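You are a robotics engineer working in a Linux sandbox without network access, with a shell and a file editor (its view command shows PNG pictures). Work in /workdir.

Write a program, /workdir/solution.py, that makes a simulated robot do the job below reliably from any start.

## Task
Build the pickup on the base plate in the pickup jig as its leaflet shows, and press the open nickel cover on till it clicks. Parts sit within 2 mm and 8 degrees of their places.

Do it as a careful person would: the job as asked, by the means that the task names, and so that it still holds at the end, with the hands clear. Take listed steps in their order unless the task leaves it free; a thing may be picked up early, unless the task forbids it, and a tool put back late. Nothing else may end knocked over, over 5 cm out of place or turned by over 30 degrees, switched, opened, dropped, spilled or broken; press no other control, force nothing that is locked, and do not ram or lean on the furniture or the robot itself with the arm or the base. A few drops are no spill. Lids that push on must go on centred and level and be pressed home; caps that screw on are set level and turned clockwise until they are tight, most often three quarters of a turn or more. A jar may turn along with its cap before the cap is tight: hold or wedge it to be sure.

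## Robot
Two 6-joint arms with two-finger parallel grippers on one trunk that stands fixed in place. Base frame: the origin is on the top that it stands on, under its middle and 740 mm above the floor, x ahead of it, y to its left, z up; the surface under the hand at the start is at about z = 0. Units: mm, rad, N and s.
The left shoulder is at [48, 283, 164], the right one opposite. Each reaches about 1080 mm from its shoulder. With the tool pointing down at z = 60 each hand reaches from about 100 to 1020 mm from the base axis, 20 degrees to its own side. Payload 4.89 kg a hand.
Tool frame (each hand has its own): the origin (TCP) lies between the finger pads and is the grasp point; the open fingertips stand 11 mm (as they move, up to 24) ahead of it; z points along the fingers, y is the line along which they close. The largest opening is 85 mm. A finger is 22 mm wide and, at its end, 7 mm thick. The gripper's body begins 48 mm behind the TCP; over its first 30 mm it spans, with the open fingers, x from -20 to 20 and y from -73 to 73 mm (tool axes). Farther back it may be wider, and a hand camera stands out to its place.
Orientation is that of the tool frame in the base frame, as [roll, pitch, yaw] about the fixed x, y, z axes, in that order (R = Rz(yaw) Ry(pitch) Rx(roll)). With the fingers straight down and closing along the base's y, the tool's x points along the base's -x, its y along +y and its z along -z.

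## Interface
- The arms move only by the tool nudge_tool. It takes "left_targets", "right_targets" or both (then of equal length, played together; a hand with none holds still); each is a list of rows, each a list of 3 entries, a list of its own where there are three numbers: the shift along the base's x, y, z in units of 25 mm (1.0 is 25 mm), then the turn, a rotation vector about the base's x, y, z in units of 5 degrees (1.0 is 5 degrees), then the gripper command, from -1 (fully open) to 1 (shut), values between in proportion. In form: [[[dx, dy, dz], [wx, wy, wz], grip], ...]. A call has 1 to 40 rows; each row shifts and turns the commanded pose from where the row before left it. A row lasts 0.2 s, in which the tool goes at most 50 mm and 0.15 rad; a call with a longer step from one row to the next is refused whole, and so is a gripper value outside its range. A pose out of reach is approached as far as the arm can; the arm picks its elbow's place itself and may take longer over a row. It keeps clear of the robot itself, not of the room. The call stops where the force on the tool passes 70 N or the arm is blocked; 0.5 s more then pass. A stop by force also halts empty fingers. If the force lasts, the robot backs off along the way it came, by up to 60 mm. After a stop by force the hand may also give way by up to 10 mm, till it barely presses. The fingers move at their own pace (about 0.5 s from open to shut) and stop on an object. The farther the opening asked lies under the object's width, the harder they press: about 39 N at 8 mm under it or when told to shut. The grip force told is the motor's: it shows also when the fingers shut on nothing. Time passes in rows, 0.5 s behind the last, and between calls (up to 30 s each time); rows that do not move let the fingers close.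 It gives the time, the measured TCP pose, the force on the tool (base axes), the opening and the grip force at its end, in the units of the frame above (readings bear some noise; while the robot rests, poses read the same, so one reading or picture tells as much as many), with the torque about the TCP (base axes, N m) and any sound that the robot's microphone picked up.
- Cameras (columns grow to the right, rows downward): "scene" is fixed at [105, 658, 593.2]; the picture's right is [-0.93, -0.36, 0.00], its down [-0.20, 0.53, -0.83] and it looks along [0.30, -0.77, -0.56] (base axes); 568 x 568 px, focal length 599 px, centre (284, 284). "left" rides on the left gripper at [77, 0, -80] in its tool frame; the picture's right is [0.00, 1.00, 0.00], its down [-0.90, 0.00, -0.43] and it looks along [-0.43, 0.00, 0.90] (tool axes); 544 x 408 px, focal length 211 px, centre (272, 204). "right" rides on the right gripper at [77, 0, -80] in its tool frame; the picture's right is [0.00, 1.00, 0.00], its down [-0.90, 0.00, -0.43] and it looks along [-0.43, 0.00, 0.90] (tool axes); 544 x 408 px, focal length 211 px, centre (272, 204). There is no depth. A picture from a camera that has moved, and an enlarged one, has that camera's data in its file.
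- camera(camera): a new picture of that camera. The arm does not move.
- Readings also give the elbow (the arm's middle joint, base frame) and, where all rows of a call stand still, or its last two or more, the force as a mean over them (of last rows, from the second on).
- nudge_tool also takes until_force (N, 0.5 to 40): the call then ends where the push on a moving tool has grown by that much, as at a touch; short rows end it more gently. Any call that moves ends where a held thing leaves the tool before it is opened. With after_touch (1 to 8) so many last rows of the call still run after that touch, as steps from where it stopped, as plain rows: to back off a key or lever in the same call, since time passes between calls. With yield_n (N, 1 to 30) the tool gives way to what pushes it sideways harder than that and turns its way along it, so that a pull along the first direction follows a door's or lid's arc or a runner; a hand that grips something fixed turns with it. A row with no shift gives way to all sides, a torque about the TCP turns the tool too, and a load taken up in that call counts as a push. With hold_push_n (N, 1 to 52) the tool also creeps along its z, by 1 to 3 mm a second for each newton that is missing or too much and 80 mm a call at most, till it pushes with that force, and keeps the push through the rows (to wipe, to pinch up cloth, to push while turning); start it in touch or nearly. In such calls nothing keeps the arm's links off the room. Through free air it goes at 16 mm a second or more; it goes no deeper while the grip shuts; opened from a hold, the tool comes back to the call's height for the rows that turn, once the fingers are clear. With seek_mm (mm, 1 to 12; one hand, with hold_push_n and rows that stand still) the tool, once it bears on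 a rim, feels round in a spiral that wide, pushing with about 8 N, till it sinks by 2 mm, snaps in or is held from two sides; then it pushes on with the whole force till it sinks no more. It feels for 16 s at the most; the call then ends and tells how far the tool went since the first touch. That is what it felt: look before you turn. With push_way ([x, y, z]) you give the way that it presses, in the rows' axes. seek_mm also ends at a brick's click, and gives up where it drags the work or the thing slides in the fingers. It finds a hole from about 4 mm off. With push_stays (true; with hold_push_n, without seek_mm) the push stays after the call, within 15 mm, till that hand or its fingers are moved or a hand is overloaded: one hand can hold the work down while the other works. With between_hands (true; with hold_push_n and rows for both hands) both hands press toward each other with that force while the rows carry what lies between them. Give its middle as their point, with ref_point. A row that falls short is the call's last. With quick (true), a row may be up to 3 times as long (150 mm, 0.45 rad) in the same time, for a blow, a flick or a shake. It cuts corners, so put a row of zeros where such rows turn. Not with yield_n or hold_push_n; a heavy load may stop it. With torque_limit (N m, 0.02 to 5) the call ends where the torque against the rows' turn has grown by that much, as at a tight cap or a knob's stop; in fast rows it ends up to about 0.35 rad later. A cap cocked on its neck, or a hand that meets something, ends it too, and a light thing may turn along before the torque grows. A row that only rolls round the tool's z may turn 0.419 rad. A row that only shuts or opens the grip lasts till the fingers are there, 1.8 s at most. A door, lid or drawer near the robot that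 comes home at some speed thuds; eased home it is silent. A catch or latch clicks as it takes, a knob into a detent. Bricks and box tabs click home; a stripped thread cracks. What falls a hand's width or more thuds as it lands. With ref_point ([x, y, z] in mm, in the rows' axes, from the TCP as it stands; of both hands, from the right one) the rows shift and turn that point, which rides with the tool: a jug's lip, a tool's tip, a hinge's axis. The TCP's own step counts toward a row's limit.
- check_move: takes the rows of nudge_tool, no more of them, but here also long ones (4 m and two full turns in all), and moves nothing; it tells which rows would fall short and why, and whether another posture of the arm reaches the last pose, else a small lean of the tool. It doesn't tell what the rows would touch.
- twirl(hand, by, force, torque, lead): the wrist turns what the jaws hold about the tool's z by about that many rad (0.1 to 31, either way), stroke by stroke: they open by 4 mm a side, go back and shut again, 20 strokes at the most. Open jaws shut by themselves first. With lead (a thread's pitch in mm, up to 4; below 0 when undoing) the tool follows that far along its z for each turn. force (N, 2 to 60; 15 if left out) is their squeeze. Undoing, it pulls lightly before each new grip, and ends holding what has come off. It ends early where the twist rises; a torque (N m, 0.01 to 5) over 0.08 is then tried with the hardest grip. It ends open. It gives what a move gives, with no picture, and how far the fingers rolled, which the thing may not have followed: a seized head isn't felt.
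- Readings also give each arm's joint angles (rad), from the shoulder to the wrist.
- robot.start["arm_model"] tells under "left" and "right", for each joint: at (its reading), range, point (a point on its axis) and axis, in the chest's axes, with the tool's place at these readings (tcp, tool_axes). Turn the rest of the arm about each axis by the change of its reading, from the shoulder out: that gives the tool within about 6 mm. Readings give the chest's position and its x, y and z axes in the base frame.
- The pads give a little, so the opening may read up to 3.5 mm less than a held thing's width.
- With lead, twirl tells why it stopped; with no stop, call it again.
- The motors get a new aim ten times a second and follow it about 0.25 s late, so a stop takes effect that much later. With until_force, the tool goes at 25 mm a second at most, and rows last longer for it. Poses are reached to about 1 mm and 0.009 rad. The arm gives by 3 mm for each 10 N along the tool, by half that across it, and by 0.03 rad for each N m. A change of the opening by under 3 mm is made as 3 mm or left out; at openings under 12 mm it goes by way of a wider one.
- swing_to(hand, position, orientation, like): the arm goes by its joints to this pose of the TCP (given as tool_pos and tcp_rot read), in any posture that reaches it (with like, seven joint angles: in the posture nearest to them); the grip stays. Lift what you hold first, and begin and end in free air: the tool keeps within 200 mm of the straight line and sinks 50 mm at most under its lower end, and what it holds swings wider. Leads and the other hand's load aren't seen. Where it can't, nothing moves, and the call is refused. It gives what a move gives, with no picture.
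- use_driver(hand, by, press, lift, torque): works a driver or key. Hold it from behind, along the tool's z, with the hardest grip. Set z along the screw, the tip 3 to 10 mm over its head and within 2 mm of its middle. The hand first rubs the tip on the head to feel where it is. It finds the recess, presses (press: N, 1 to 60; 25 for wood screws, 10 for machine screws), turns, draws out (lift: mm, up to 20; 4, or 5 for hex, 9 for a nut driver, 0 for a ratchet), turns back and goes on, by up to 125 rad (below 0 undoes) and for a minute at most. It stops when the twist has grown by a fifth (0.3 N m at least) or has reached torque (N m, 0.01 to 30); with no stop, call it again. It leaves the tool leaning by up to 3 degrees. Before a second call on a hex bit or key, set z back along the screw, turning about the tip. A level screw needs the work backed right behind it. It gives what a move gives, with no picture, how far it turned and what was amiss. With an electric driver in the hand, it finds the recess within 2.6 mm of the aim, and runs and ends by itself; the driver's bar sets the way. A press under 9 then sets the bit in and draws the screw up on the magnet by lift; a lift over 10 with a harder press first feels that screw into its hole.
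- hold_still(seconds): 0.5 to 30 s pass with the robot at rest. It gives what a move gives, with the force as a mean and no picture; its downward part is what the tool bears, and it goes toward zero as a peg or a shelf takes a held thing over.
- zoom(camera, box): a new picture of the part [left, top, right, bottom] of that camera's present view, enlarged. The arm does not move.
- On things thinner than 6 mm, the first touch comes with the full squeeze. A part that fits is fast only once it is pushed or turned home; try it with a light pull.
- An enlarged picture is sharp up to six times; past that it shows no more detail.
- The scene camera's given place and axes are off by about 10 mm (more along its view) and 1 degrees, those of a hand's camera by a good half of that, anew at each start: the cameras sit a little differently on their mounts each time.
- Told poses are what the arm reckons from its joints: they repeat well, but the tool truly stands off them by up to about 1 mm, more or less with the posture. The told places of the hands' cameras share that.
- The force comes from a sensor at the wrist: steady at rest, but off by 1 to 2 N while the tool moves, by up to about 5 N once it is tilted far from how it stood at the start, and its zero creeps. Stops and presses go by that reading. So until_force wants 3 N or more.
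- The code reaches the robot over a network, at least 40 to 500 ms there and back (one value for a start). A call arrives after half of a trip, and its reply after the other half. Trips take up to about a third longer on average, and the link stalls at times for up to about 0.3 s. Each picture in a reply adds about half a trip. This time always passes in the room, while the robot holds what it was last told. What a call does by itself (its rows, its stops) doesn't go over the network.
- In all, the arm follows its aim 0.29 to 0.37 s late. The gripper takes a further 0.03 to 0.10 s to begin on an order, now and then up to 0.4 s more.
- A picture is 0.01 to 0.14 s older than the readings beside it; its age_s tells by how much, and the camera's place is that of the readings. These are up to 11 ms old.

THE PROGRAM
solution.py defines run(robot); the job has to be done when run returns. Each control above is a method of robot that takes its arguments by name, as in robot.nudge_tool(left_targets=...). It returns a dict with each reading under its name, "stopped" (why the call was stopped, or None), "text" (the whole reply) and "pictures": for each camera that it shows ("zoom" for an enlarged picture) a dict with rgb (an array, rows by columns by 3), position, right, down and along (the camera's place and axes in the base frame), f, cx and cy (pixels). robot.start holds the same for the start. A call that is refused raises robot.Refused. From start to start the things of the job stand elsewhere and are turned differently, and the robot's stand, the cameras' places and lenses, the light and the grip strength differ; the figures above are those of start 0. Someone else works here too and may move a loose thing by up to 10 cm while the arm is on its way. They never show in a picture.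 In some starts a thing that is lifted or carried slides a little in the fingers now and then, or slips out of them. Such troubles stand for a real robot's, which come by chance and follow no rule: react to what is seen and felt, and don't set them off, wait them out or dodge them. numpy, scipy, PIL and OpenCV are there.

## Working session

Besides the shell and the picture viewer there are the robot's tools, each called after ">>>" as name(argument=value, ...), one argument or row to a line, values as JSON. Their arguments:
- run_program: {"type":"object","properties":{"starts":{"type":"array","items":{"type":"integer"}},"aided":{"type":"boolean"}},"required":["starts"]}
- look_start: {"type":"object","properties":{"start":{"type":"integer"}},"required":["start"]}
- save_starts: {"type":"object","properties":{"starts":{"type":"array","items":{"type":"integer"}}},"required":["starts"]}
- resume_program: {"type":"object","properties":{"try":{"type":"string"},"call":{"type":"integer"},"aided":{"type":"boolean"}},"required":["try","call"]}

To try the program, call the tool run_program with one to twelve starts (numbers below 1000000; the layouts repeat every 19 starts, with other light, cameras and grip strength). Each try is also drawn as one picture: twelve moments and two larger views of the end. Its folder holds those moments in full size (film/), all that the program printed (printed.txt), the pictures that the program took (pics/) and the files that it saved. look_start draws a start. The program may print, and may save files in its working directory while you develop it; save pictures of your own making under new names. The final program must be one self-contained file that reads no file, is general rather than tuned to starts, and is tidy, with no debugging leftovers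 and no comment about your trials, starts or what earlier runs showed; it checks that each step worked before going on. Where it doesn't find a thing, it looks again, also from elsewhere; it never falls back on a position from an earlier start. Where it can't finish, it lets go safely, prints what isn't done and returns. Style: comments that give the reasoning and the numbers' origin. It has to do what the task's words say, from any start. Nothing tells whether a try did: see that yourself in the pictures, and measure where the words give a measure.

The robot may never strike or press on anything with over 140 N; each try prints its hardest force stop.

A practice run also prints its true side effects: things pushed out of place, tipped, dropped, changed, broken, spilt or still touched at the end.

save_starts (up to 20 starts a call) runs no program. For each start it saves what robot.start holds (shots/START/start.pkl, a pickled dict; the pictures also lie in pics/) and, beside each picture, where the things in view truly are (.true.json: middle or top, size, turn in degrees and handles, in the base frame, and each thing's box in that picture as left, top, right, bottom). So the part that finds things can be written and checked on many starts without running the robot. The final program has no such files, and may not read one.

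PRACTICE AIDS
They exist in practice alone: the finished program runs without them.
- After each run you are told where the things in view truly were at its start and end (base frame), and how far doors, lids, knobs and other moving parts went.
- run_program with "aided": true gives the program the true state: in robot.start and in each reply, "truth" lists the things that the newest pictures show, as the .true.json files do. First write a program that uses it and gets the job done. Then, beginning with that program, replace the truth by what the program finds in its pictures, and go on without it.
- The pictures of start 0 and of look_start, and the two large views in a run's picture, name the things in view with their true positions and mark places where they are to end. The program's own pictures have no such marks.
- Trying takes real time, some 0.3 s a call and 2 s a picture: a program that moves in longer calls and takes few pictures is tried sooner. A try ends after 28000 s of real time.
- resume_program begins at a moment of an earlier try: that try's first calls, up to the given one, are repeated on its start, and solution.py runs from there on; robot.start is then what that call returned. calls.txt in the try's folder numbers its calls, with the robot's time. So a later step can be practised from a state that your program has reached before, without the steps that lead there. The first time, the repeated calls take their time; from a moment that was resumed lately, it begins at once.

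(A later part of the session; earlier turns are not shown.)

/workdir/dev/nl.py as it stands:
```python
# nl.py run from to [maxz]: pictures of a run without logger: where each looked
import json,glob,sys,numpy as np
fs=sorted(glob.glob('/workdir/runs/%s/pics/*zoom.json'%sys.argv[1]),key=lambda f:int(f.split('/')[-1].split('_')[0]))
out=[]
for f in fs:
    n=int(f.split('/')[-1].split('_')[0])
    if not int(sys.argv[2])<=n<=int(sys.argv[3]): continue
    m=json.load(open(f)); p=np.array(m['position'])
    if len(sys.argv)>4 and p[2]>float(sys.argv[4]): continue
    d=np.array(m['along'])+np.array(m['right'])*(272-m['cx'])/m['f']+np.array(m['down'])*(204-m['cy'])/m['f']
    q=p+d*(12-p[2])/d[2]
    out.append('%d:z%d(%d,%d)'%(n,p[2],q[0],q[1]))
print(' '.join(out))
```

```bash
cd /workdir && for s in 229 223 219 228 220 225 222 218 221; do echo "== $s"; python dev/nl.py 087_start$s 60 700; done | cut -c1-3400
```

```text
== 229
60:z360(466,737) 62:z359(317,737) 65:z360(318,499) 67:z360(318,262) 70:z360(173,262) 72:z360(173,501) 75:z360(169,737) 78:z260(330,646) 80:z260(328,648) 86:z175(329,654) 89:z131(330,659) 98:z176(335,618) 101:z149(334,598) 102:z149(335,504) 115:z175(345,499) 118:z260(363,650) 120:z260(361,651) 126:z175(370,648) 128:z127(374,648) 137:z175(425,499) 138:z175(350,499) 141:z153(405,497) 142:z153(353,499) 152:z174(344,499) 154:z260(279,648) 157:z260(277,650) 162:z175(284,649) 165:z127(286,649) 174:z175(434,499) 176:z153(417,499) 177:z153(341,498) 188:z175(345,499) 193:z175(358,498) 196:z139(362,498) 204:z174(431,499) 206:z153(415,499) 207:z153(340,498) 218:z175(345,500) 220:z260(298,740) 222:z260(298,740) 225:z260(237,491) 227:z259(237,491) 232:z199(240,493) 234:z151(240,494) 252:z175(345,499) 254:z360(448,500) 256:z260(442,496) 258:z260(443,497) 264:z175(443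,494) 266:z117(443,493) 275:z175(451,500) 276:z175(343,499) 278:z153(430,501) 279:z153(344,499) 291:z175(345,500) 293:z259(298,740) 295:z260(298,740) 301:z175(300,739) 303:z116(301,739) 311:z175(435,499) 312:z175(347,500) 314:z152(412,500) 315:z152(349,499) 328:z174(344,499) 330:z360(465,263) 333:z360(465,501) 335:z359(465,738) 337:z360(317,738) 339:z360(317,500) 341:z360(318,264) 343:z360(172,263) 345:z359(172,502) 347:z360(169,738) 349:z260(289,560) 351:z259(288,560) 357:z174(283,563) 359:z128(281,566) 367:z175(403,473) 369:z171(400,474) 370:z171(345,505) 380:z174(345,499) 382:z260(408,619) 384:z260(409,618) 389:z175(411,619) 391:z127(413,619) 400:z175(404,485) 402:z170(401,485) 403:z170(346,503) 412:z175(345,499) 414:z260(233,300) 416:z260(233,300) 422:z189(238,299) 424:z143(238,299) 441:z175(345,499) 443:z360(446,500) 445:z259(445,500) 447:z260(446,498) 452:z175(449,500) 454:z127(451,500) 462:z175(403,495) 464:z170(400,496) 465:z170(346,501) 475:z174(345,499) 477:z260(345,527) 479:z259(345,528) 481:z261(345,473) 483:z260(346,472) 485:z260(345,515) 487:z260(345,516) 489:z259(414,247) 491:z259(414,246) 497:z175(415,252) 499:z127(416,255) 507:z174(404,503) 509:z169(401,505) 510:z169(345,498) 520:z174(345,499) 523:z260(345,505) 525:z260(347,505) 527:z260(345,494) 529:z260(346,494) 531:z260(406,582) 533:z260(406,582) 538:z176(409,583) 540:z127(410,584) 548:z175(404,513) 550:z170(400,513) 551:z170(346,496) 560:z174(344,500) 562:z259(345,484) 564:z260(346,483) 566:z260(263,687) 568:z260(263,688) 570:z260(306,832) 572:z260(305,831) 574:z260(288,392) 576:z261(288,391) 578:z259(377,610) 580:z260(377,610) 583:z259(251,566) 585:z259(253,563) 587:z260(302,555) 589:z260(302,555) 591:z260(307,886) 593:z259(306,886) 595:z260(364,443) 597:z261(364,442) 599:z261(248,564) 601:z260(248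,565) 606:z189(253,564) 608:z143(254,564) 625:z175(345,499) 627:z360(446,501) 629:z260(448,500) 631:z260(449,500) 636:z175(452,500) 638:z127(452,500) 647:z175(404,523) 649:z171(401,525) 650:z171(346,493) 659:z174(345,499) 661:z260(401,745) 663:z260(401,745) 668:z176(402,738) 670:z123(401,735) 679:z175(453,499) 680:z175(346,499) 682:z162(439,499) 683:z162(346,499) 695:z175(345,499) 698:z175(345,499)
== 223
61:z359(308,237) 64:z360(309,0) 66:z359(309,-237) 69:z360(160,-236) 71:z360(160,0) 74:z360(160,237) 77:z260(306,153) 79:z260(308,154) 85:z175(313,153) 88:z131(313,151) 98:z175(338,-102) 100:z150(337,-84) 101:z150(336,3) 114:z175(334,1) 118:z260(271,150) 120:z259(273,152) 126:z175(278,147) 128:z128(274,147) 138:z175(406,3) 150:z175(336,1) 152:z361(438,-10) 155:z260(445,-15) 157:z260(443,-17) 163:z175(445,-9) 165:z115(444,-9) 174:z175(407,4) 175:z175(340,1) 177:z154(389,3) 178:z154(342,2) 189:z175(336,2) 192:z260(355,150) 194:z260(357,152) 199:z176(359,151) 201:z127(360,152) 210:z175(416,3) 212:z153(403,2) 213:z153(332,1) 226:z175(336,1) 231:z175(350,0) 233:z140(353,1) 242:z175(416,4) 244:z153(402,3) 245:z153(332,1) 257:z175(336,1) 262:z175(349,1) 264:z140(352,1) 273:z174(417,4) 275:z153(403,3) 276:z153(333,1) 286:z175(336,1) 288:z260(244,-109) 290:z260(244,-109) 293:z260(178,96) 295:z261(177,96) 300:z175(186,101) 302:z116(185,100) 311:z175(432,4) 312:z175(334,1) 314:z154(414,3) 315:z154(335,1) 325:z175(336,1) 327:z260(244,-108) 329:z260(244,-109) 334:z175(246,-105) 337:z116(247,-106) 345:z175(414,4) 346:z175(338,1) 348:z154(395,2) 349:z153(339,1) 359:z175(336,1) 361:z360(457,-237) 363:z360(457,0) 365:z360(457,236) 367:z360(309,236) 369:z360(309,0) 371:z360(309,-237) 373:z360(161,-238) 375:z360(160,0) 378:z359(160,237) 380:z260(195,1) 382:z260(194,0) 387:z174(196,3) 389:z127(198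,3) 397:z175(389,-21) 400:z171(386,-21) 401:z171(337,6) 410:z174(336,1) 412:z260(397,-213) 414:z260(396,-214) 419:z175(400,-210) 421:z127(401,-210) 430:z175(389,-12) 432:z170(386,-12) 433:z170(337,4) 441:z175(336,1) 443:z259(264,-233) 445:z261(262,-234) 451:z174(268,-230) 453:z126(269,-231) 461:z175(389,-2) 463:z170(386,-2) 464:z170(337,2) 474:z175(336,1) 476:z260(428,59) 478:z259(428,59) 483:z175(430,59) 485:z127(432,60) 493:z175(390,6) 495:z170(387,6) 496:z170(337,0) 507:z175(336,1) 509:z260(337,26) 511:z260(338,27) 513:z260(281,-107) 515:z260(280,-107) 517:z260(295,57) 519:z261(296,57) 522:z260(337,15) 524:z260(338,16) 526:z260(256,188) 528:z260(256,189) 530:z260(345,-202) 532:z260(344,-203) 534:z260(138,-115) 536:z260(136,-116) 541:z175(140,-114) 543:z127(142,-114) 552:z175(389,17) 554:z170(386,17) 555:z170(337,-1) 566:z175(336,1) 568:z260(338,-5) 570:z260(337,-6) 572:z260(298,334) 574:z260(298,335) 576:z260(369,110) 578:z260(369,112) 580:z260(338,5) 582:z261(338,6) 584:z260(338,-16) 587:z260(338,-17) 589:z259(337,-27) 591:z260(337,-28) 593:z260(293,325) 595:z259(293,326) 597:z260(298,388) 599:z260(298,389) 601:z260(141,-36) 603:z260(139,-37) 608:z175(143,-35) 610:z127(144,-34) 619:z175(389,27) 621:z171(387,27) 622:z171(337,-3) 633:z175(336,1) 635:z260(466,-241) 637:z260(466,-243) 642:z175(469,-240) 644:z122(471,-239) 653:z175(431,3) 654:z175(337,0) 656:z162(420,2) 657:z162(337,0) 668:z175(337,0) 671:z175(336,0)
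== 219
61:z360(322,1) 63:z360(322,-235) 65:z359(174,-235) 68:z359(173,1) 70:z360(174,238) 73:z260(313,146) 75:z260(315,148) 81:z175(310,139) 83:z131(310,138) 93:z175(338,-109) 95:z150(338,-90) 97:z150(337,-6) 110:z175(345,1) 116:z175(336,13) 118:z143(335,15) 130:z175(347,1) 132:z359(342,3) 135:z260(333,6) 137:z260(331,6) 143:z174(331,17) 145:z142(332,19) 154:z174(338,-109) 167:z175(346,1) 169:z360(223,-89) 172:z260(222,-88) 174:z260(226,-87) 179:z176(218,-87) 182:z117(217,-86) 190:z175(339,-110) 193:z150(339,-89) 194:z150(338,-6) 205:z175(346,0) 207:z260(283,152) 210:z260(285,154) 215:z175(273,149) 217:z128(273,149) 226:z175(415,1) 227:z175(349,1) 230:z153(395,1) 231:z153(351,1) 242:z175(346,0) 244:z260(367,152) 246:z261(369,154) 251:z175(368,152) 253:z126(368,151) 262:z175(427,1) 264:z154(413,1) 265:z154(344,0) 277:z175(346,0) 279:z260(256,3) 281:z260(257,3) 284:z260(465,200) 286:z260(465,200) 291:z175(462,201) 293:z117(461,200) 302:z176(441,2) 303:z176(345,0) 305:z153(422,1) 306:z153(346,0) 316:z175(346,0) 318:z260(256,4) 320:z260(257,4) 325:z175(254,4) 328:z116(252,3) 336:z175(423,2) 337:z175(348,0) 339:z152(404,1) 340:z152(349,1) 352:z174(347,0) 354:z360(471,-236) 356:z360(470,0) 358:z360(471,237) 360:z359(322,238) 362:z360(322,0) 364:z359(323,-236) 366:z360(174,-236) 369:z360(175,0) 371:z360(174,237) 373:z260(435,-18) 375:z260(436,-16) 380:z175(434,-18) 382:z126(434,-18) 391:z175(399,-23) 393:z170(395,-24) 394:z170(347,4) 405:z174(347,0) 407:z260(236,-163) 409:z260(235,-163) 414:z175(235,-163) 417:z127(234,-163) 425:z175(400,-13) 427:z169(397,-14) 428:z169(347,3) 438:z174(347,0) 440:z260(436,97) 443:z260(436,98) 448:z175(436,98) 450:z126(435,97) 458:z175(399,-3) 460:z171(396,-4) 461:z171(347,1) 472:z174(347,0) 474:z260(350,28) 476:z259(351,29) 478:z261(495,-114) 480:z260(495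,-114) 485:z175(494,-114) 487:z127(493,-114) 495:z175(400,6) 498:z170(397,5) 499:z170(347,0) 507:z175(347,0) 509:z260(351,17) 511:z260(351,18) 513:z260(351,-4) 515:z260(351,-2) 517:z260(350,-25) 519:z260(350,-25) 521:z259(350,6) 523:z260(351,7) 525:z259(267,190) 527:z261(268,190) 529:z260(351,-15) 532:z259(351,-15) 534:z260(294,-105) 536:z260(294,-105) 538:z259(190,-22) 540:z259(190,-23) 545:z175(189,-22) 547:z126(189,-23) 555:z174(401,16) 557:z169(397,15) 558:z169(347,-1) 568:z175(347,0) 570:z259(310,336) 572:z260(311,336) 574:z259(184,110) 576:z259(183,109) 581:z175(184,110) 583:z127(183,110) 592:z175(400,25) 594:z171(397,25) 595:z171(347,-2) 603:z174(346,0) 605:z259(175,-210) 607:z260(174,-211) 613:z174(172,-206) 615:z122(172,-206) 623:z175(440,2) 624:z175(347,0) 626:z161(429,1) 627:z161(348,0) 636:z175(347,0) 639:z175(347,0)
== 228
61:z360(314,0) 63:z360(314,-237) 65:z360(166,-237) 68:z360(165,0) 70:z360(166,236) 73:z260(305,156) 75:z260(307,158) 81:z175(306,158) 84:z131(305,160) 94:z175(339,-105) 96:z150(338,-86) 97:z150(337,-2) 108:z175(341,0) 111:z260(278,150) 113:z260(280,151) 119:z175(277,148) 121:z127(275,148) 131:z175(410,3) 132:z175(346,0) 134:z154(392,2) 135:z154(347,0) 148:z175(341,1) 150:z260(362,148) 153:z260(364,151) 158:z175(364,150) 160:z127(365,150) 169:z175(422,1) 172:z153(407,1) 173:z153(339,0) 185:z175(341,0) 188:z259(453,-200) 190:z260(453,-199) 192:z260(205,-15) 194:z260(205,-15) 200:z176(204,-14) 202:z117(204,-14) 209:z174(341,0) 211:z360(204,-16) 213:z260(226,70) 215:z260(226,69) 221:z175(226,71) 223:z116(226,71) 232:z175(436,1) 233:z175(340,0) 235:z153(418,0) 236:z153(341,0) 249:z175(342,0) 251:z259(453,-200) 253:z261(453,-201) 259:z174(454,-202) 261:z117(453,-202) 270:z175(417,2) 282:z175(342,0) 284:z361(444,59) 286:z260(445,59) 288:z261(446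,59) 293:z175(446,61) 296:z116(445,61) 304:z175(419,0) 305:z175(343,0) 307:z152(400,0) 308:z152(344,0) 319:z175(341,0) 321:z360(462,-238) 323:z360(463,0) 325:z360(462,235) 327:z360(314,236) 329:z360(314,0) 331:z360(314,-238) 333:z360(165,-238) 336:z360(166,0) 338:z360(166,236) 340:z260(438,-125) 342:z261(439,-126) 347:z174(440,-124) 349:z126(440,-124) 358:z174(394,-24) 360:z170(391,-24) 361:z170(342,4) 372:z174(342,0) 374:z260(268,-34) 376:z260(267,-35) 381:z176(268,-34) 384:z127(269,-34) 392:z175(395,-15) 394:z170(392,-14) 395:z170(342,2) 403:z175(341,0) 405:z260(250,25) 407:z260(249,24) 413:z175(251,25) 415:z127(251,25) 423:z175(395,-4) 425:z170(392,-5) 426:z170(342,1) 438:z174(342,0) 440:z260(507,-127) 442:z260(506,-128) 447:z174(507,-126) 449:z126(507,-126) 457:z175(394,5) 459:z170(392,4) 460:z170(342,0) 470:z175(342,0) 472:z260(345,25) 474:z260(345,26) 476:z260(345,-6) 478:z260(344,-7) 480:z260(345,-17) 482:z260(344,-18) 484:z260(345,14) 486:z260(345,14) 488:z260(345,3) 490:z259(345,4) 492:z260(288,-107) 495:z260(287,-108) 497:z260(345,-27) 499:z259(344,-28) 501:z260(262,188) 503:z260(263,189) 505:z260(313,378) 507:z260(314,374) 509:z260(306,394) 512:z260(307,391) 514:z260(251,24) 516:z260(252,27) 518:z260(168,-100) 520:z260(170,-97) 522:z261(374,111) 524:z259(374,112) 526:z260(306,235) 528:z261(306,236) 533:z175(307,235) 535:z127(307,235) 544:z175(394,15) 546:z169(391,15) 547:z169(342,-1) 555:z174(342,0) 557:z260(168,-99) 559:z260(166,-100) 564:z175(169,-99) 566:z127(169,-98) 575:z174(395,25) 577:z170(391,24) 578:z170(342,-3) 588:z175(342,0) 590:z260(457,-33) 592:z261(458,-31) 598:z175(459,-34) 600:z121(459,-35) 608:z176(436,2) 609:z175(342,0) 611:z162(424,0) 612:z162(343,0) 621:z174(342,0) 624:z174(342,0)
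== 220
60:z359(314,228) 62:z360(313,-8) 65:z360(314,-245) 67:z360(166,-245) 69:z360(166,-8) 72:z359(166,228) 75:z260(312,149) 77:z260(313,150) 83:z175(309,151) 86:z131(310,148) 96:z175(329,-111) 98:z150(330,-91) 99:z150(331,-3) 110:z175(342,-6) 113:z260(361,143) 115:z261(362,144) 121:z174(367,144) 123:z126(369,144) 132:z175(418,-6) 133:z175(348,-5) 136:z153(397,-6) 137:z153(349,-5) 150:z175(343,-5) 152:z260(276,143) 155:z260(278,144) 160:z175(281,144) 163:z127(284,144) 172:z174(429,-6) 174:z152(412,-6) 175:z152(340,-5) 188:z175(343,-5) 191:z260(212,-189) 193:z260(212,-189) 198:z174(210,-186) 201:z116(211,-188) 209:z175(444,-8) 210:z175(341,-5) 213:z153(423,-7) 214:z153(343,-5) 225:z174(343,-5) 227:z260(212,-189) 229:z260(212,-190) 232:z261(501,-4) 234:z260(501,-5) 239:z175(503,-4) 241:z116(505,-3) 248:z174(343,-6) 250:z360(500,-7) 252:z259(457,52) 254:z260(456,50) 260:z175(460,52) 262:z116(461,54) 270:z175(427,-7) 271:z175(345,-5) 274:z152(407,-6) 275:z152(348,-5) 285:z175(344,-5) 287:z360(463,-245) 290:z360(462,-7) 292:z361(462,227) 294:z360(314,228) 296:z360(314,-8) 298:z360(314,-245) 300:z360(166,-246) 302:z360(166,-7) 304:z359(167,228) 306:z260(395,-140) 309:z260(394,-142) 314:z174(399,-140) 316:z127(401,-139) 324:z175(400,-32) 326:z169(396,-31) 327:z170(344,0) 337:z174(343,-5) 339:z259(343,19) 341:z258(343,20) 343:z260(343,-1) 345:z260(343,-1) 348:z259(261,182) 350:z260(260,182) 352:z260(342,9) 354:z260(343,9) 356:z260(343,-23) 358:z260(342,-24) 360:z261(343,-12) 362:z260(342,-13) 364:z261(343,-34) 366:z260(342,-35) 368:z260(452,-206) 371:z260(451,-207) 376:z174(454,-205) 378:z127(456,-205) 386:z175(400,-22) 388:z171(397,-21) 389:z171(345,-2) 400:z174(343,-5) 402:z260(286,-114) 404:z259(284,-115) 406:z259(444,-81) 408:z260(443,-83) 413:z175(446,-81) 415:z126(448,-80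) 424:z175(400,-12) 426:z170(397,-11) 427:z170(345,-5) 435:z175(343,-5) 437:z260(404,-75) 439:z259(404,-76) 445:z175(405,-74) 447:z126(407,-73) 455:z174(398,-1) 457:z171(395,-2) 458:z171(345,-6) 470:z174(343,-5) 472:z260(301,50) 474:z260(301,49) 476:z260(373,105) 478:z260(373,105) 480:z259(245,-318) 483:z260(247,-316) 485:z259(180,99) 487:z260(182,101) 489:z260(304,327) 491:z260(303,327) 493:z260(179,99) 495:z260(178,99) 500:z175(183,101) 502:z127(184,102) 511:z176(399,8) 513:z170(395,8) 514:z170(344,-9) 522:z174(343,-6) 524:z260(349,-208) 526:z260(348,-209) 528:z260(304,381) 530:z260(304,381) 533:z260(157,-74) 535:z260(157,-75) 540:z175(161,-73) 542:z127(163,-72) 550:z175(401,17) 552:z170(397,18) 553:z170(345,-11) 565:z175(343,-6) 567:z260(232,13) 569:z259(231,10) 574:z175(237,14) 576:z121(240,14) 584:z174(442,-8) 585:z174(343,-6) 588:z161(429,-8) 589:z161(344,-6) 601:z175(343,-6) 604:z175(343,-6)
== 225
61:z360(310,1) 63:z360(310,-235) 65:z360(161,-235) 68:z360(162,2) 70:z360(161,239) 73:z260(316,160) 75:z261(318,161) 81:z175(325,158) 84:z131(325,154) 94:z175(340,-103) 96:z150(341,-84) 97:z150(338,1) 112:z176(338,5) 117:z175(339,-4) 120:z143(339,-8) 129:z175(341,-102) 131:z149(340,-84) 132:z149(338,1) 144:z175(338,4) 147:z259(272,155) 149:z260(274,156) 155:z176(277,148) 157:z128(274,148) 166:z175(412,7) 167:z175(344,5) 170:z152(393,6) 171:z152(346,5) 184:z175(339,4) 186:z260(356,155) 188:z261(358,157) 194:z175(362,155) 196:z127(364,155) 205:z175(422,7) 207:z153(406,6) 208:z154(336,5) 219:z175(340,5) 222:z260(228,88) 224:z260(228,87) 226:z260(211,-96) 228:z260(210,-96) 234:z175(216,-94) 236:z116(217,-96) 245:z175(435,7) 246:z175(337,4) 248:z152(416,7) 249:z152(339,4) 262:z175(339,4) 264:z260(228,88) 267:z260(228,88) 272:z175(229,89) 274:z117(230,88) 283:z175(416,8) 284:z175(341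,5) 286:z153(399,8) 287:z153(343,5) 300:z174(340,4) 302:z360(458,-235) 304:z360(459,1) 306:z360(459,238) 308:z359(310,238) 310:z360(310,1) 312:z360(310,-235) 314:z360(162,-235) 317:z360(162,1) 319:z360(162,238) 321:z260(418,-118) 323:z260(418,-119) 328:z175(421,-118) 330:z127(422,-118) 339:z175(393,-17) 341:z170(390,-18) 342:z170(340,9) 353:z175(340,4) 355:z259(247,-18) 358:z260(247,-19) 363:z175(250,-16) 365:z126(252,-17) 373:z175(394,-9) 375:z170(391,-9) 376:z170(341,7) 386:z175(340,4) 388:z259(456,114) 390:z260(455,115) 395:z175(459,114) 397:z127(460,114) 406:z175(393,1) 408:z171(390,2) 409:z171(340,5) 417:z175(340,4) 419:z260(433,176) 421:z260(433,178) 426:z176(436,177) 428:z127(437,177) 437:z175(393,10) 439:z170(390,10) 440:z170(340,3) 448:z175(340,4) 450:z260(483,-125) 452:z260(482,-126) 457:z175(485,-125) 460:z127(487,-125) 468:z175(394,20) 470:z170(391,21) 471:z170(341,2) 482:z174(340,4) 484:z259(340,11) 487:z260(340,11) 489:z260(340,32) 491:z260(340,33) 493:z260(340,21) 495:z260(340,22) 497:z260(340,0) 499:z260(340,1) 501:z260(339,-10) 503:z260(339,-11) 505:z260(339,-22) 507:z260(339,-22) 509:z259(256,193) 511:z260(257,193) 514:z260(419,-120) 516:z261(420,-118) 518:z259(283,-101) 520:z260(282,-103) 522:z260(296,61) 524:z260(297,62) 526:z260(369,116) 528:z260(369,117) 530:z261(159,-68) 532:z260(158,-69) 537:z175(163,-67) 539:z127(164,-68) 548:z175(394,31) 550:z171(391,31) 551:z171(341,0) 560:z175(339,4) 562:z260(433,63) 564:z259(434,65) 570:z174(434,61) 572:z121(434,63) 580:z175(437,8) 581:z175(340,4) 583:z160(423,8) 584:z160(341,4) 597:z175(340,4) 600:z175(339,4)
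== 222
61:z360(310,-96) 63:z360(310,-332) 65:z360(162,-332) 68:z360(162,-95) 70:z360(162,141) 73:z260(305,45) 75:z260(307,47) 81:z174(308,41) 83:z130(309,43) 94:z175(341,-203) 96:z150(340,-185) 97:z150(339,-97) 110:z176(338,-96) 113:z259(273,52) 115:z260(275,54) 121:z175(279,46) 123:z127(276,48) 133:z175(411,-95) 134:z175(343,-96) 136:z152(392,-95) 137:z152(345,-96) 150:z175(338,-96) 155:z174(331,-97) 158:z139(335,-97) 166:z175(412,-96) 167:z175(343,-97) 170:z153(393,-96) 171:z153(345,-97) 181:z175(338,-96) 183:z261(357,53) 185:z261(359,55) 191:z176(364,46) 193:z128(363,47) 202:z175(422,-95) 204:z152(408,-96) 205:z152(336,-96) 218:z175(339,-97) 221:z260(435,-22) 223:z260(435,-22) 225:z260(194,-194) 227:z260(194,-194) 233:z175(196,-194) 235:z117(196,-194) 244:z175(436,-96) 245:z175(337,-97) 247:z153(417,-96) 248:z153(339,-97) 258:z175(339,-97) 260:z260(435,-21) 262:z261(435,-22) 268:z176(439,-21) 270:z117(439,-21) 279:z176(418,-96) 280:z176(340,-97) 282:z153(399,-96) 283:z153(342,-97) 295:z175(339,-97) 298:z360(459,-333) 300:z360(459,-96) 302:z360(458,140) 304:z359(310,140) 306:z360(311,-97) 308:z360(310,-333) 310:z360(163,-333) 312:z360(163,-96) 314:z360(162,140) 316:z260(396,-102) 319:z260(397,-101) 324:z175(399,-103) 326:z127(400,-102) 334:z175(393,-121) 336:z170(390,-120) 337:z170(340,-92) 348:z175(339,-97) 350:z260(340,-70) 352:z260(340,-69) 354:z260(418,-196) 356:z261(417,-196) 361:z175(421,-197) 363:z126(422,-196) 372:z175(394,-111) 374:z169(390,-111) 375:z169(340,-94) 383:z175(339,-97) 385:z260(340,-92) 388:z260(340,-91) 390:z260(340,-80) 392:z260(340,-80) 394:z260(340,-113) 396:z260(339,-114) 398:z260(340,-103) 400:z260(340,-102) 402:z260(489,56) 404:z261(489,58) 409:z175(491,55) 411:z127(492,55) 420:z175(393,-102) 422:z170(389,-102) 423:z170(340,-96) 433:z175(339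,-97) 435:z260(340,-124) 437:z260(339,-125) 440:z260(258,91) 442:z260(258,92) 444:z260(424,101) 446:z260(424,101) 451:z175(427,99) 453:z126(428,100) 461:z175(392,-93) 463:z170(389,-93) 464:z170(340,-98) 474:z175(339,-97) 476:z260(370,15) 478:z260(370,16) 480:z260(389,-26) 482:z259(390,-24) 487:z175(392,-26) 489:z127(394,-26) 498:z175(391,-82) 500:z171(389,-83) 501:z171(339,-100) 510:z175(339,-97) 512:z259(233,-175) 514:z260(232,-176) 519:z175(236,-176) 521:z127(236,-176) 530:z174(392,-72) 532:z170(388,-72) 533:z170(340,-101) 542:z174(339,-97) 544:z260(432,-262) 546:z260(431,-263) 552:z175(436,-263) 554:z122(438,-262) 562:z175(435,-95) 563:z175(338,-97) 565:z160(421,-96) 566:z160(340,-97) 579:z175(339,-97) 582:z175(339,-97)
== 218
61:z361(257,52) 63:z360(258,-183) 65:z360(109,-184) 68:z360(109,53) 70:z360(109,290) 73:z259(260,203) 75:z260(257,204) 81:z175(273,194) 84:z129(273,190) 94:z175(275,176) 107:z174(290,54) 110:z360(367,-57) 112:z260(366,-55) 114:z260(364,-53) 120:z175(370,-56) 122:z116(374,-54) 132:z175(277,174) 134:z149(278,153) 135:z150(281,47) 149:z175(291,55) 152:z260(302,203) 154:z260(300,204) 159:z175(319,204) 162:z127(326,205) 170:z174(386,58) 172:z174(298,55) 174:z152(364,57) 175:z152(303,55) 185:z175(290,54) 187:z260(218,203) 189:z261(215,203) 195:z175(231,205) 197:z126(237,204) 206:z174(387,57) 208:z152(370,57) 209:z152(284,54) 219:z175(291,54) 221:z259(87,80) 224:z260(87,81) 226:z260(382,208) 228:z260(381,208) 234:z175(387,207) 236:z116(388,213) 245:z175(412,58) 246:z175(287,55) 248:z153(389,57) 249:z153(289,54) 262:z175(290,54) 264:z259(87,81) 266:z259(87,80) 272:z175(94,82) 274:z117(100,86) 283:z175(394,58) 284:z175(293,55) 286:z152(369,57) 287:z152(296,55) 293:z151(370,57) 294:z151(296,56) 307:z173(291,55) 309:z361(406,-183) 311:z360(406,53) 313:z360(406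,290) 315:z359(257,291) 317:z360(258,53) 319:z360(258,-182) 322:z360(110,-183) 324:z359(110,53) 326:z359(109,291) 328:z260(198,-61) 330:z260(197,-61) 335:z175(208,-60) 337:z127(213,-60) 346:z175(358,34) 348:z170(353,32) 349:z170(291,65) 360:z175(290,55) 362:z260(177,7) 365:z259(175,7) 370:z175(187,9) 372:z127(193,9) 380:z175(358,42) 382:z170(355,44) 383:z170(292,60) 392:z175(291,55) 394:z260(424,-2) 396:z260(424,-2) 401:z174(434,-2) 403:z127(439,-1) 412:z175(358,52) 414:z170(354,52) 415:z170(292,57) 424:z174(290,54) 426:z259(218,-155) 428:z260(217,-155) 433:z174(230,-154) 435:z126(235,-156) 444:z175(357,63) 446:z170(355,63) 447:z170(292,53) 458:z175(290,55) 460:z259(440,226) 462:z260(441,226) 468:z174(450,227) 470:z126(456,227) 478:z175(356,73) 480:z170(354,72) 481:z170(292,49) 489:z174(291,55) 492:z260(202,241) 494:z259(201,241) 496:z260(285,60) 498:z260(285,60) 500:z259(285,81) 502:z259(285,81) 504:z259(360,106) 506:z260(361,106) 511:z174(371,108) 513:z126(376,108) 521:z175(357,82) 524:z171(354,83) 525:z171(293,46) 535:z174(290,55) 537:z259(283,313) 539:z259(285,313) 545:z174(288,316) 547:z121(290,324) 555:z175(417,61) 556:z175(290,55) 558:z161(401,61) 559:z161(291,56) 570:z175(290,55) 573:z174(290,55)
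== 221
62:z360(314,-2) 64:z360(314,-239) 66:z359(166,-239) 69:z360(166,-2) 71:z361(166,234) 74:z260(311,138) 76:z260(313,139) 82:z176(309,136) 85:z131(309,133) 94:z175(331,-111) 96:z150(331,-92) 98:z150(331,-1) 109:z174(341,-3) 112:z260(276,148) 114:z261(277,149) 120:z175(273,153) 122:z127(268,152) 132:z175(420,-6) 133:z175(346,-2) 135:z152(397,-3) 136:z152(349,-3) 146:z175(342,-2) 148:z260(338,148) 151:z260(340,150) 156:z175(344,147) 159:z127(346,146) 167:z175(427,-4) 170:z153(412,-3) 171:z153(338,-3) 181:z174(342,-3) 184:z260(228,171) 186:z261(227,171) 188:z260(182,62) 190:z260(182,62) 196:z175(187,64) 198:z116(186,65) 207:z174(445,-4) 208:z174(340,-3) 210:z152(425,-4) 211:z152(342,-3) 224:z174(342,-3) 227:z259(228,171) 229:z260(228,171) 234:z175(229,170) 236:z117(230,169) 245:z174(427,-4) 246:z174(344,-2) 248:z151(406,-3) 249:z151(346,-3) 262:z175(342,-3) 264:z359(462,-240) 267:z360(462,-2) 269:z360(462,234) 271:z360(313,233) 273:z360(314,-3) 275:z360(314,-240) 277:z360(166,-240) 279:z361(166,-3) 281:z360(166,233) 283:z259(412,29) 286:z260(412,30) 291:z175(415,29) 293:z126(416,29) 301:z175(399,-29) 304:z170(397,-29) 305:z170(342,1) 315:z174(342,-3) 317:z259(257,-127) 319:z260(256,-127) 325:z175(261,-127) 327:z127(262,-127) 335:z175(399,-18) 337:z170(395,-18) 338:z170(343,0) 349:z174(342,-3) 351:z260(503,-162) 353:z260(503,-163) 358:z174(506,-162) 360:z126(507,-162) 369:z175(400,-8) 371:z171(396,-8) 372:z171(342,-2) 381:z175(342,-3) 383:z260(260,186) 386:z260(260,186) 388:z260(447,-266) 390:z261(447,-268) 395:z175(450,-266) 397:z127(451,-267) 405:z175(399,1) 408:z171(397,1) 409:z171(342,-5) 418:z175(342,-3) 420:z260(233,-215) 422:z261(233,-215) 427:z174(237,-215) 429:z126(239,-215) 438:z175(399,11) 440:z170(396,11) 441:z170(343,-7) 451:z175(342,-3) 453:z260(344,-7) 455:z260(344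,-6) 457:z260(343,-19) 460:z260(343,-19) 462:z259(343,13) 464:z260(343,14) 466:z260(343,24) 468:z260(343,25) 470:z260(343,-29) 472:z260(343,-30) 474:z260(286,-109) 476:z260(285,-110) 478:z260(343,3) 480:z260(344,3) 482:z261(186,-94) 484:z260(185,-95) 489:z175(189,-95) 492:z127(190,-94) 500:z175(399,20) 502:z170(396,21) 503:z170(343,-8) 511:z174(341,-3) 514:z260(446,180) 516:z259(446,182) 521:z174(451,182) 523:z121(454,183) 531:z175(444,-5) 532:z176(343,-3) 534:z161(432,-5) 535:z161(343,-3) 546:z175(343,-3) 549:z175(343,-3)
```

```bash
cd /workdir && sed -n 272,600p dev/job.py | head -c 28000; cat dev/mont.py
```

```text
        self.rise()
        self.hand.overlook(point, np.minimum(eye, [self.plate.pos[0] + 130, np.inf, np.inf]))
        return self.hand.look(point, span)

    def tile(self, point, share):
        """A picture of the bench round point. The hand goes that share of the way from the jig, and leans for more."""
        point = np.r_[point[:2], self.bench]
        return point, self.overlook(point, np.r_[(self.plate.pos + share * (point - self.plate.pos))[:2], 360], 345)

    def survey(self, shift=SURVEY_SHIFTS[0]):
        """Nine overlapping tiles round the jig."""
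        self.tiles = [self.tile(self.plate.pos + [x, way * y, 0] + shift, 0.6)
                      for x, way in ((130, 1), (-20, -1), (-170, 1)) for y in (-240, 0, 240)]
        self.wood = np.median([view.rgb[::8, ::8] for _, view in self.tiles], axis=(0, 1, 2))
        self.guesses, self.surveys = {}, self.surveys + 1

    def jig_height(self, points):
        """How high the jig stands over the bench there: its board, or the plate with the walls at its ends."""
        off = np.abs((points - self.plate.pos) @ self.plate.axes[:, :2])
        return np.where((off < [20.6, 50.0]).all(-1), PLATE_TOP, BOARD_TOP * (off < [40.0, 63.5]).all(-1))

    def on_paper(self, view, point, kind):
        """The leaflet draws the parts at about their true size; but there they have white round them, not wood."""
        def white(edges, least):
            return np.mean(blueness(colours(view, edges[:, :3])) > least * blueness(self.wood))

        if white(arc(point, SIZES[kind].half_length + 12, 36), 1.3) > 0.5:
            return True
        # Near the leaflet's foot half of that ring is wood. There the margin tells: a band on the jig's side of the
        # drawing, longer than any part, and less blue where the hand shades it.
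        bands = (line(point - [x, 80, 0], point - [x, -80, 0], 33) for x in range(0, 43, 3))
        return point[0] > self.plate.pos[0] + 150 and any(white(band, 1.2) > 0.6 for band in bands)

    def shiny(self, view, part, kind):
        """Whether the brighter part of a supposed slug is steel: lighter in blue than its surroundings, and grey."""
        length = SIZES[kind].half_length - 1
        seen = colours(view, [part.at(u, v, 0) for u in (-1, 0, 1) for v in np.linspace(-length, length, 7)])
        lit = seen[np.argsort(seen[:, 2])[-4]]
        around = np.percentile(colours(view, arc(part.pos, 10, 24)[:, :3])[:, 2], 30)
        return lit[2] > 1.1 * around and blueness(lit) > 1.2 * blueness(self.wood)

    def candidates(self, kind, tiles, reach):
        """Where the tiles may show such a part, the likeliest first, each with the place from which it was seen."""
        small = "slug" in kind
        half = np.minimum([125, 175] if small else [110, 150], reach)  # a tile shows 260 x 345 mm
        found = []
        for point, view in tiles:
            centre = point + UP * SIZES[kind].height
            if small:
                seen = [match([view], kind, spot, SIZES[kind].half_length, turns_of(kind), 0.5)[0]
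                        for spot in glints(view, centre, half) if not self.on_paper(view, spot, kind)]
                seen = [part for part in seen if part.score > 0.45 and self.shiny(view, part, kind)]
            else:
                seen = [part for floor in (0, RACK_TOP, 30)  # on the bench, on the rack or board, on the pickup
                        for part in match([view], kind, centre + UP * floor, half, turns_of(kind), 1.0, 3)]
                seen = [part for part in seen if part.score > 0.6 and not self.on_paper(view, part.pos, kind)]
            found += [(part, view.eye) for part in seen]
        distinct = []
        for part, eye in sorted(found, key=lambda item: -item[0].score):
            if all(flat_distance(part.pos, other.pos) > (6 if small else 14) for other, _ in distinct):
                distinct.append((part, eye))
        return distinct[:(24 if small else 6) if len(tiles) > 1 else 4]

    def confirm(self, kind, guess, eye):
        """Looks at a candidate from above and from 100 mm aside, which also gives its height. None if it is false."""
        small = "slug" in kind
        aside = about_z(60 + 30 * (self.surveys % 3)) @ np.r_[guess.pos[:2] - self.hand.base, 0]
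        aside *= np.copysign(100, aside @ (self.plate.pos - guess.pos)) / np.linalg.norm(aside)
        above = np.r_[guess.pos[:2], 260]
        views = [self.overlook(guess.pos, above + shift, 110 if small else 170) for shift in (0, aside)]
        turns = turns_of(kind, yaw_of(guess.axes), 16 if small else 4, 2)
        if not small:
            leans = SLANTS + (ROLLS if SIZES[kind].half_width > 8 else ())
            turns = [axes @ turn(lean) for axes in turns for lean in leans]
        # The part lies on the line of sight on which it was first seen, at most as high as on top of the pickup.
        heights = self.bench + SIZES[kind].height + np.arange(0, 43, 2 if small else 3.5)
        ray, cell = (guess.pos - eye) / (guess.pos - eye)[2], 0.35 if small else 0.6
        found = best(match(views, kind, eye + ray * (z - eye[2]), 7, turns, cell)[0] for z in heights)
        turning = {"slug": [0, 0, 0], "tumbled slug": [0.3, 0, 0.2]}.get(kind, [0.1, 0.1, 0.05])
        part = fit(views, kind, triangulate(views, kind, found), [1, 1, 2] + turning)
        clear = part.score > 0.62 or found.score > 0.9  # a soft lens lowers the fit's score, but hardly the match's
        clear = clear and (kind not in PLAIN or found.score > 0.77)
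        if not clear or not self.looks_like(kind, part, views) or self.built_in(kind, part):
            return None
        # Where it rests on the bench, the jig or the rack, their known height is surer than that from two views.
        level = np.eye(3) if kind == "slug" else about_z(yaw_of(part.axes))
        in_yard = self.yard and flat_distance(part.pos, self.yard[0]) < 30  # there it has nothing to lean on
        for floor in (0, self.jig_height(part.pos) or RACK_TOP) if kind in ("magnet", "spacer") else (0,):
            top = self.bench + floor + SIZES[kind].height
            if in_yard or (abs(part.pos[2] - top) < 3 and part.axes[2, 2] > 0.98):
                part = fit(views[:1], kind, Pose([*part.pos[:2], top], level), [1, 1, 0, 0, 0, turning[2]], (3, 2))
                return Sighting(kind, part, views[0], True)
        return Sighting(kind, part, views[0], False)

    def looks_like(self, kind, part, views):
        """Tells the part from other things of much the same outline."""
        def paint(offsets):
            return colour(views[0], [part.at(u, v + w, 0) for v in POLES for u, w in offsets])

        middle = paint([(-1, -1), (-1, 1), (1, -1), (1, 1)])
        if "slug" in kind:
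            return self.shiny(views[0], part, kind)
        if kind in ("cover", "overturned cover"):
            other = "overturned cover" if kind == "cover" else "cover"
            return part.score > fit(views, other, part, [0.3, 0.3, 0.5, 0, 0, 0], (3, 2)).score
        if kind == "overturned coil":  # its underside shows no poles, which are half of an upright coil's edges
            return match(views, "cream coil", part.pos, 1, [part.axes], 0.3)[0].score < 0.68
        if kind == "tipped coil":  # the copper winding is redder than wood, where glare does not whiten it
            red, green, _ = colours(views[0], [part.at(u, v, 0) for u in (-2, 0, 2) for v in range(-30, 31, 2)]).T + 5
            return np.percentile(red / green, 85) > 1.22 * self.wood[0] / self.wood[1]
        if "coil" in kind:  # dark holes in a cream flange, or bright screws in a black one
            return (middle.sum() < 0.75 * paint([(-5.5, 0), (5.5, 0)]).sum()) == (kind == "cream coil")
        if "spacer" in kind:  # maple is lighter than the bench
            return middle.sum() > 0.9 * self.wood.sum()
        return "magnet" not in kind or blueness(middle) > 1.25 * blueness(self.wood)  # the magnet is grey

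    def built_in(self, kind, part):
        """Whether this is a part that already sits in the pickup. The reaches are under half a step to a neighbour."""
        small = "slug" in kind
        reach = [3, 3, 10] if small else [7.5, 7.5, 3.5]
        done = [step for step in STEPS if step not in self.to_do and (step in SLUGS) == small]
        return any(np.linalg.norm((part.pos - self.seat(step).pos) / reach) < 1 for step in done)

    def searches(self):
        """Where to look, in turn: tiles, how far round their middles, and by kind their candidates not yet tried."""
        if self.last_seen is not None:  # close by first, so that the work goes on with a part just set down
            tile = self.tile(self.last_seen, 0.9)
            yield [tile], 40, {}
            yield [tile], np.inf, {}
        yield self.tiles, np.inf, self.guesses
        for shift in SURVEY_SHIFTS:
            self.survey(shift)
            yield self.tiles, np.inf, self.guesses

    def find(self, kind):
        """A part of that kind, upright or fallen. Each search tries its clear candidates before the doubtful ones.

        A thing that thrice could not be taken is passed over until a new survey has shown nothing else.
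        """
        surveys = self.surveys
        for tiles, reach, guesses in self.searches():
            for least, lie in product((0.7, 0.0), (kind, *FALLEN[kind])):
                if lie not in guesses:
                    guesses[lie] = self.candidates(lie, tiles, reach)
                while guesses[lie] and guesses[lie][0][0].score > least:
                    seen = self.confirm(lie, *guesses[lie].pop(0))
                    if seen and (len(self.misses(seen)) < 3 or self.surveys > surveys + 1):
                        return seen
        raise Stuck("no %s was found" % kind)

    def misses(self, seen):
        """The yaws at which the hand has come for this thing in vain."""
        reach = SIZES[seen.kind].half_length + 5
        return [yaw for kind, pos, yaw in self.missed
                if kind == seen.kind and flat_distance(pos, seen.pose.pos) < reach]

    def measure(self, kind, part, half, least, view=None):
        """The part's pose from close by, at its known height; None unless it scores least within half mm of part."""
        small, round_ = "slug" in kind, kind in ("slug", "slug top")
        view = view or self.hand.look(part.pos, 45 if small else 105)
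        turns = [part.axes] if round_ else turns_near(part.axes, 4, 1)
        found = match([view], kind, part.pos, half, turns, 0.15 if small else 0.3)[0]
        if found.score < least:
            return None
        return fit([view], kind, found, [1, 1, 0, 0, 0, 0 if round_ else 0.03], (4, 3, 2))

    def free_spots(self, length):
        """Spots and yaws on the bench, the roomiest first, with a free lane of that length beyond them."""
        if not self.tiles:
            self.survey()
        centre = np.r_[self.plate.pos[:2], self.bench]
        busy = True
        for point, view in self.tiles:  # things have strong edges, the bench's grain has not
            grid, flat, shown = flatten(view, centre, (220, 320), 2.0)
            here = shown & (np.abs(grid - point)[..., :2] < [90, 140]).all(-1)
            busy = np.where(here, np.linalg.norm(directions(flat, 0.33), axis=2) > 0.5, busy)
        busy = ndimage.binary_opening(busy, np.ones((2, 2)))
        busy[[0, -1]] = busy[:, [0, -1]] = True
        room = 2.0 * ndimage.distance_transform_edt(~busy)
        spots = []
        for spot in grid[::5, ::5].reshape(-1, 3):
            if not 340 < flat_distance(spot, self.hand.base) < 780:  # well within reach, even for a leaning tool
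                continue
            for swing in range(-60, 61, 15) if length else [0]:
                yaw = self.hand.heading(spot) + swing
                lane = spot + np.outer(np.linspace(0, length, 9), about_z(yaw)[:, 0])
                cells = np.clip(np.round((lane - grid[0, 0])[:, :2] / 2).astype(int), 0, np.array(room.shape) - 1)
                if lane[:, 0].max() < centre[0] + 120:  # short of the leaflet
                    # 60 mm is room enough for the fingers round any part; beyond that, near and straight is better.
                    merit = min(room[tuple(cells.T)].min(), 60) - flat_distance(spot, centre) / 100 - abs(swing) / 30
                    spots.append((merit, spot, yaw))
        return [(spot, yaw) for _, spot, yaw in sorted(spots, key=lambda item: -item[0])]

    # Taking parts and setting them down

    def grips(self, seen, offset):
        """The grips within the arm's range, each with a cost: the plain one is cheapest, leaning ones reach further."""
        kind, part = seen.kind, seen.pose
        depth = 2 * top_over_frame(kind, part) + 0.5 if kind == "tumbled slug" else SIZES[kind].depth
        doubt = 0.0 if seen.flat else 2.0
        pins, costs = [self.plate.at(*pin) for pin in PINS], {}
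        for twist in range(-180, 180, 15 if kind == "slug" else 90):
            # In the pickup the fingers have room beside the magnet, but only at the ends of the other long parts.
            usual = seen.flat and (kind == "slug" or (twist % 180 == 90) == (kind in ("magnet", "tumbled slug")))
            grips = [Grip(kind, twist, 0, offset * usual, depth, doubt, usual)]
            grips += [Grip(kind, twist, pitch, 7 * np.sign(pitch), depth, doubt) for pitch in (-12, -24, -36, 12, 22)]
            if twist % 180 == 0 and kind != "slug":  # with the pads' very edge, for a part that lies against a wall
                edge = 9.7 if kind == "tumbled slug" else 12.5
                grips += [Grip(kind, twist, 0, s * edge, depth, doubt, usual and s * offset > 0) for s in (-1, 1)]
            elif "slug" not in kind:  # off the middle, for a part that lies partly on or beside something
                grips += [Grip(kind, twist, 0, 0, depth, doubt, along=share * SIZES[kind].half_length)
                          for share in (-0.9, -0.6, -0.3, 0.3, 0.6, 0.9)]
            for grip in grips:
                pos, axes = grip.pose(part)
                wrist = flat_distance(pos - 240 * axes[:, 2], self.hand.base)
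                if abs(wrap(yaw_of(axes) - self.hand.heading(pos))) < 155 and 255 < wrist < 930:
                    overhang = max(0, (pos + 100 * axes[:, 0] - self.plate.pos)[0] - 200)  # the camera at the leaflet
                    slant = abs(part.axes[2, 0 if twist % 180 else 1])  # one finger would meet the part too high
                    tried = sum(abs(wrap(yaw - yaw_of(axes))) < 40 for yaw in self.misses(seen))
                    costs[grip] = (0.4 * (not grip.usual) + abs(grip.offset - offset * grip.usual) / 50
                                   + abs(grip.pitch) / 150 + abs(grip.along) / 200 + abs(yaw_of(axes)) / 3000
                                   + overhang / 50 + 2 * slant + tried + 2 * grip.meets(part, pins))
        return costs

    def take(self, seen, offset):
        """Takes the part with the cheapest grip. Edges and failed grasps where the fingers would go add to its cost."""
        kind, part, costs = seen.kind, seen.pose, self.grips(seen, offset)
        grid, flat, _ = flatten(seen.view, part.pos - UP * 0.3 * SIZES[kind].height, 64, 0.8)
        clutter = np.linalg.norm(directions(flat, 0.3), axis=2)
        tips = max(1, part.pos[2] - self.bench - SIZES[kind].depth + 2)  # they would land on anything higher
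        clutter += 3 * (self.jig_height(grid) > tips)  # the jig has few edges, but is sure to be there

        def cells(points):
            return tuple(np.clip(np.round((points - grid[0, 0, :2]) / 0.8), 0, len(grid) - 1).astype(int).T)

        self.trodden = [feet for feet in self.trodden if flat_distance(feet.mean(0), part.pos) < 40]
        for feet in self.trodden:  # one failure may be chance, so it weighs less than the detour of an unusual grip
            clutter[cells(feet)] += 0.35
        # A slug would roll, the cover has no top to press on, and over the plate other parts would be dragged along.
        slides = not ("slug" in kind or "cover" in kind) and self.jig_height(part.pos) < PLATE_TOP
        while costs and len(self.trodden) < (4 if slides else 12):
            grip = min(costs, key=lambda grip: costs[grip] + clutter[cells(grip.feet(part))].mean())
            del costs[grip]
            if self.can_reach(*grip.pose(part)):
                self.trodden.append(grip.feet(part))
                if self.grasp(grip, part):
                    self.trodden = []
                    return grip
                clutter[cells(grip.feet(part))] += 0.6
        if slides:
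            self.drag(seen)
        self.trodden = []
        self.missed.append((kind, part.pos, yaw_of(self.hand.axes)))
        raise Lost("the fingers found no room round the %s" % kind)

    def drag(self, seen):
        """Slides a hemmed-in part 50 mm toward the open, under the shut fingers (22 x 24 mm, and 3 mm to spare)."""
        hand, part, size = self.hand, seen.pose, np.array(SIZES[seen.kind][:2])
        grid, flat, _ = flatten(self.overlook(part.pos, [*part.pos[:2], 300], 280), part.pos, 100, 1.0)

        def area(centre, half):
            return (np.abs((grid - centre) @ about_z(yaw_of(part.axes))[:, :2]) < half).all(-1)

        edges = np.linalg.norm(directions(flat, 0.3), axis=2) * ~area(part.pos, size + 2)
        edges += 3 * (self.bench + self.jig_height(grid) > part.pos[2] - 1)
        ways = sorted((about_z(a)[:, 0] for a in range(0, 360, 15)),
                      key=lambda way: sum(edges[area(part.pos + s * way, size - 1)].sum() for s in range(5, 76, 5)))
        way = ways[2 * len(self.misses(seen)) % len(ways)]  # another one each time, should the part not come free
        spots = [part.at(u, v, 0) for u in range(-10, 11, 5) for v in range(-20, 21, 10)]
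        ahead = hand.heading(part.pos)
        axes = tool_axes(ahead + wrap(yaw_of(part.axes) - ahead, 180))
        for _ in range(3):
            spot = min(spots, key=lambda spot: edges[area(spot, [14, 15])].sum() + flat_distance(spot, part.pos))
            edges += 0.3 * area(spot, [14, 15])
            touch = spot + UP * fingertip(0)
            if self.can_reach(touch, axes) and self.travel(touch, axes):
                hand.open_to(0)
                self.lower(touch + UP * 14)
                if self.lower(touch - UP * 4, step=1.2) < 7.5:  # a touch over 3.5 mm too high is on something else
                    hand.move(hand.aim - UP * 2)  # with the arm's give, about 6 N
                    hand.move(hand.aim + 50 * way, step=2, until_force=10)
                    return

    def grasp(self, grip, part):
        """Measures the part twice more on the way down, and lifts it. False where the fingers land on something."""
        hand, kind, depth, spot = self.hand, grip.kind, grip.depth, part.pos
        self.travel(*grip.pose(part))
        hand.open_to(grip.opening)
        part = self.measure(kind, part, STRAY, 0.6)
        if part:
            if self.lower(grip.pose(part)[0] + UP * (depth + 9)) > 2:
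                return False
            part = self.measure(kind, part, 4.0, 0.5)
        if not part:
            self.missed.append((kind, spot, yaw_of(hand.axes)))
            raise Lost("the %s is no longer there" % kind)
        pos, axes = grip.pose(part)
        hand.move(pos + UP * (depth + 6), axes)
        if self.lower(pos - UP * grip.doubt, step=1.2) > max(1.3, depth - 5) + 2 * grip.doubt:
            self.release(4.0)  # fingers that are wedged over something would lift it along
            return False
        # The squeeze grows by about 4 N for each mm asked under the width. Coils and cover get all of it; bars and
        # slugs about 14 N, since a hard squeeze on their few mm of face would flick them away if they slid.
        for _ in range(4):
            hand.open_to(grip.width - (4.5 if depth < 6 else 10))
            if hand.squeeze < 5:  # the gripper may be up to 0.5 s late
                hand.play([])
            if hand.width < grip.width + 2.5:
                break
            hand.open_to(grip.opening)  # the fingers have met something wider, on which the part lies
            hand.move(hand.aim + UP * 1.3)
        if hand.squeeze < 5 or abs(hand.width - grip.width) > 2.5:
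            raise Lost("the fingers did not close on the %s" % kind)
        # The closing fingers have centred the part between them and turned it square to them.
        axes = hand.axes.T @ about_z(yaw_of(hand.axes) - grip.twist)
        self.held, hand.loaded = Pose((part.pos - hand.pos) @ hand.axes * [1, 0, 1], axes), True
        hand.move(hand.aim + UP * 8, step=3)
        return True

    def release(self, margin=8.0):
        """Opens by no more than margin, so that the fingers keep clear of what stands beside them, and lifts."""
        hand = self.hand
        self.held, hand.loaded = None, False
        hand.open_to(hand.width + margin)
        hand.move(hand.aim + UP * 20, step=5)

    def set_down(self, spot, axes, margin=8.0):
        """Lowers the held part over the spot until it or the fingers touch, and lets go."""
        lowest = max(-(axes @ [edge, 0, fingertip(self.hand.width)])[2] for edge in (-11, 11))
import sys
from PIL import Image
out,nc,sc=sys.argv[1],int(sys.argv[2]),float(sys.argv[3]); fs=sys.argv[4:]
ims=[Image.open(f).convert('RGB') for f in fs]
w=max(i.width for i in ims);h=max(i.height for i in ims)
W=Image.new('RGB',(w*nc,h*((len(ims)+nc-1)//nc)))
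for s,i in enumerate(ims): W.paste(i,(w*(s%nc),h*(s//nc)))
W.resize((int(W.width*sc),int(W.height*sc)),Image.LANCZOS).save(out)
```

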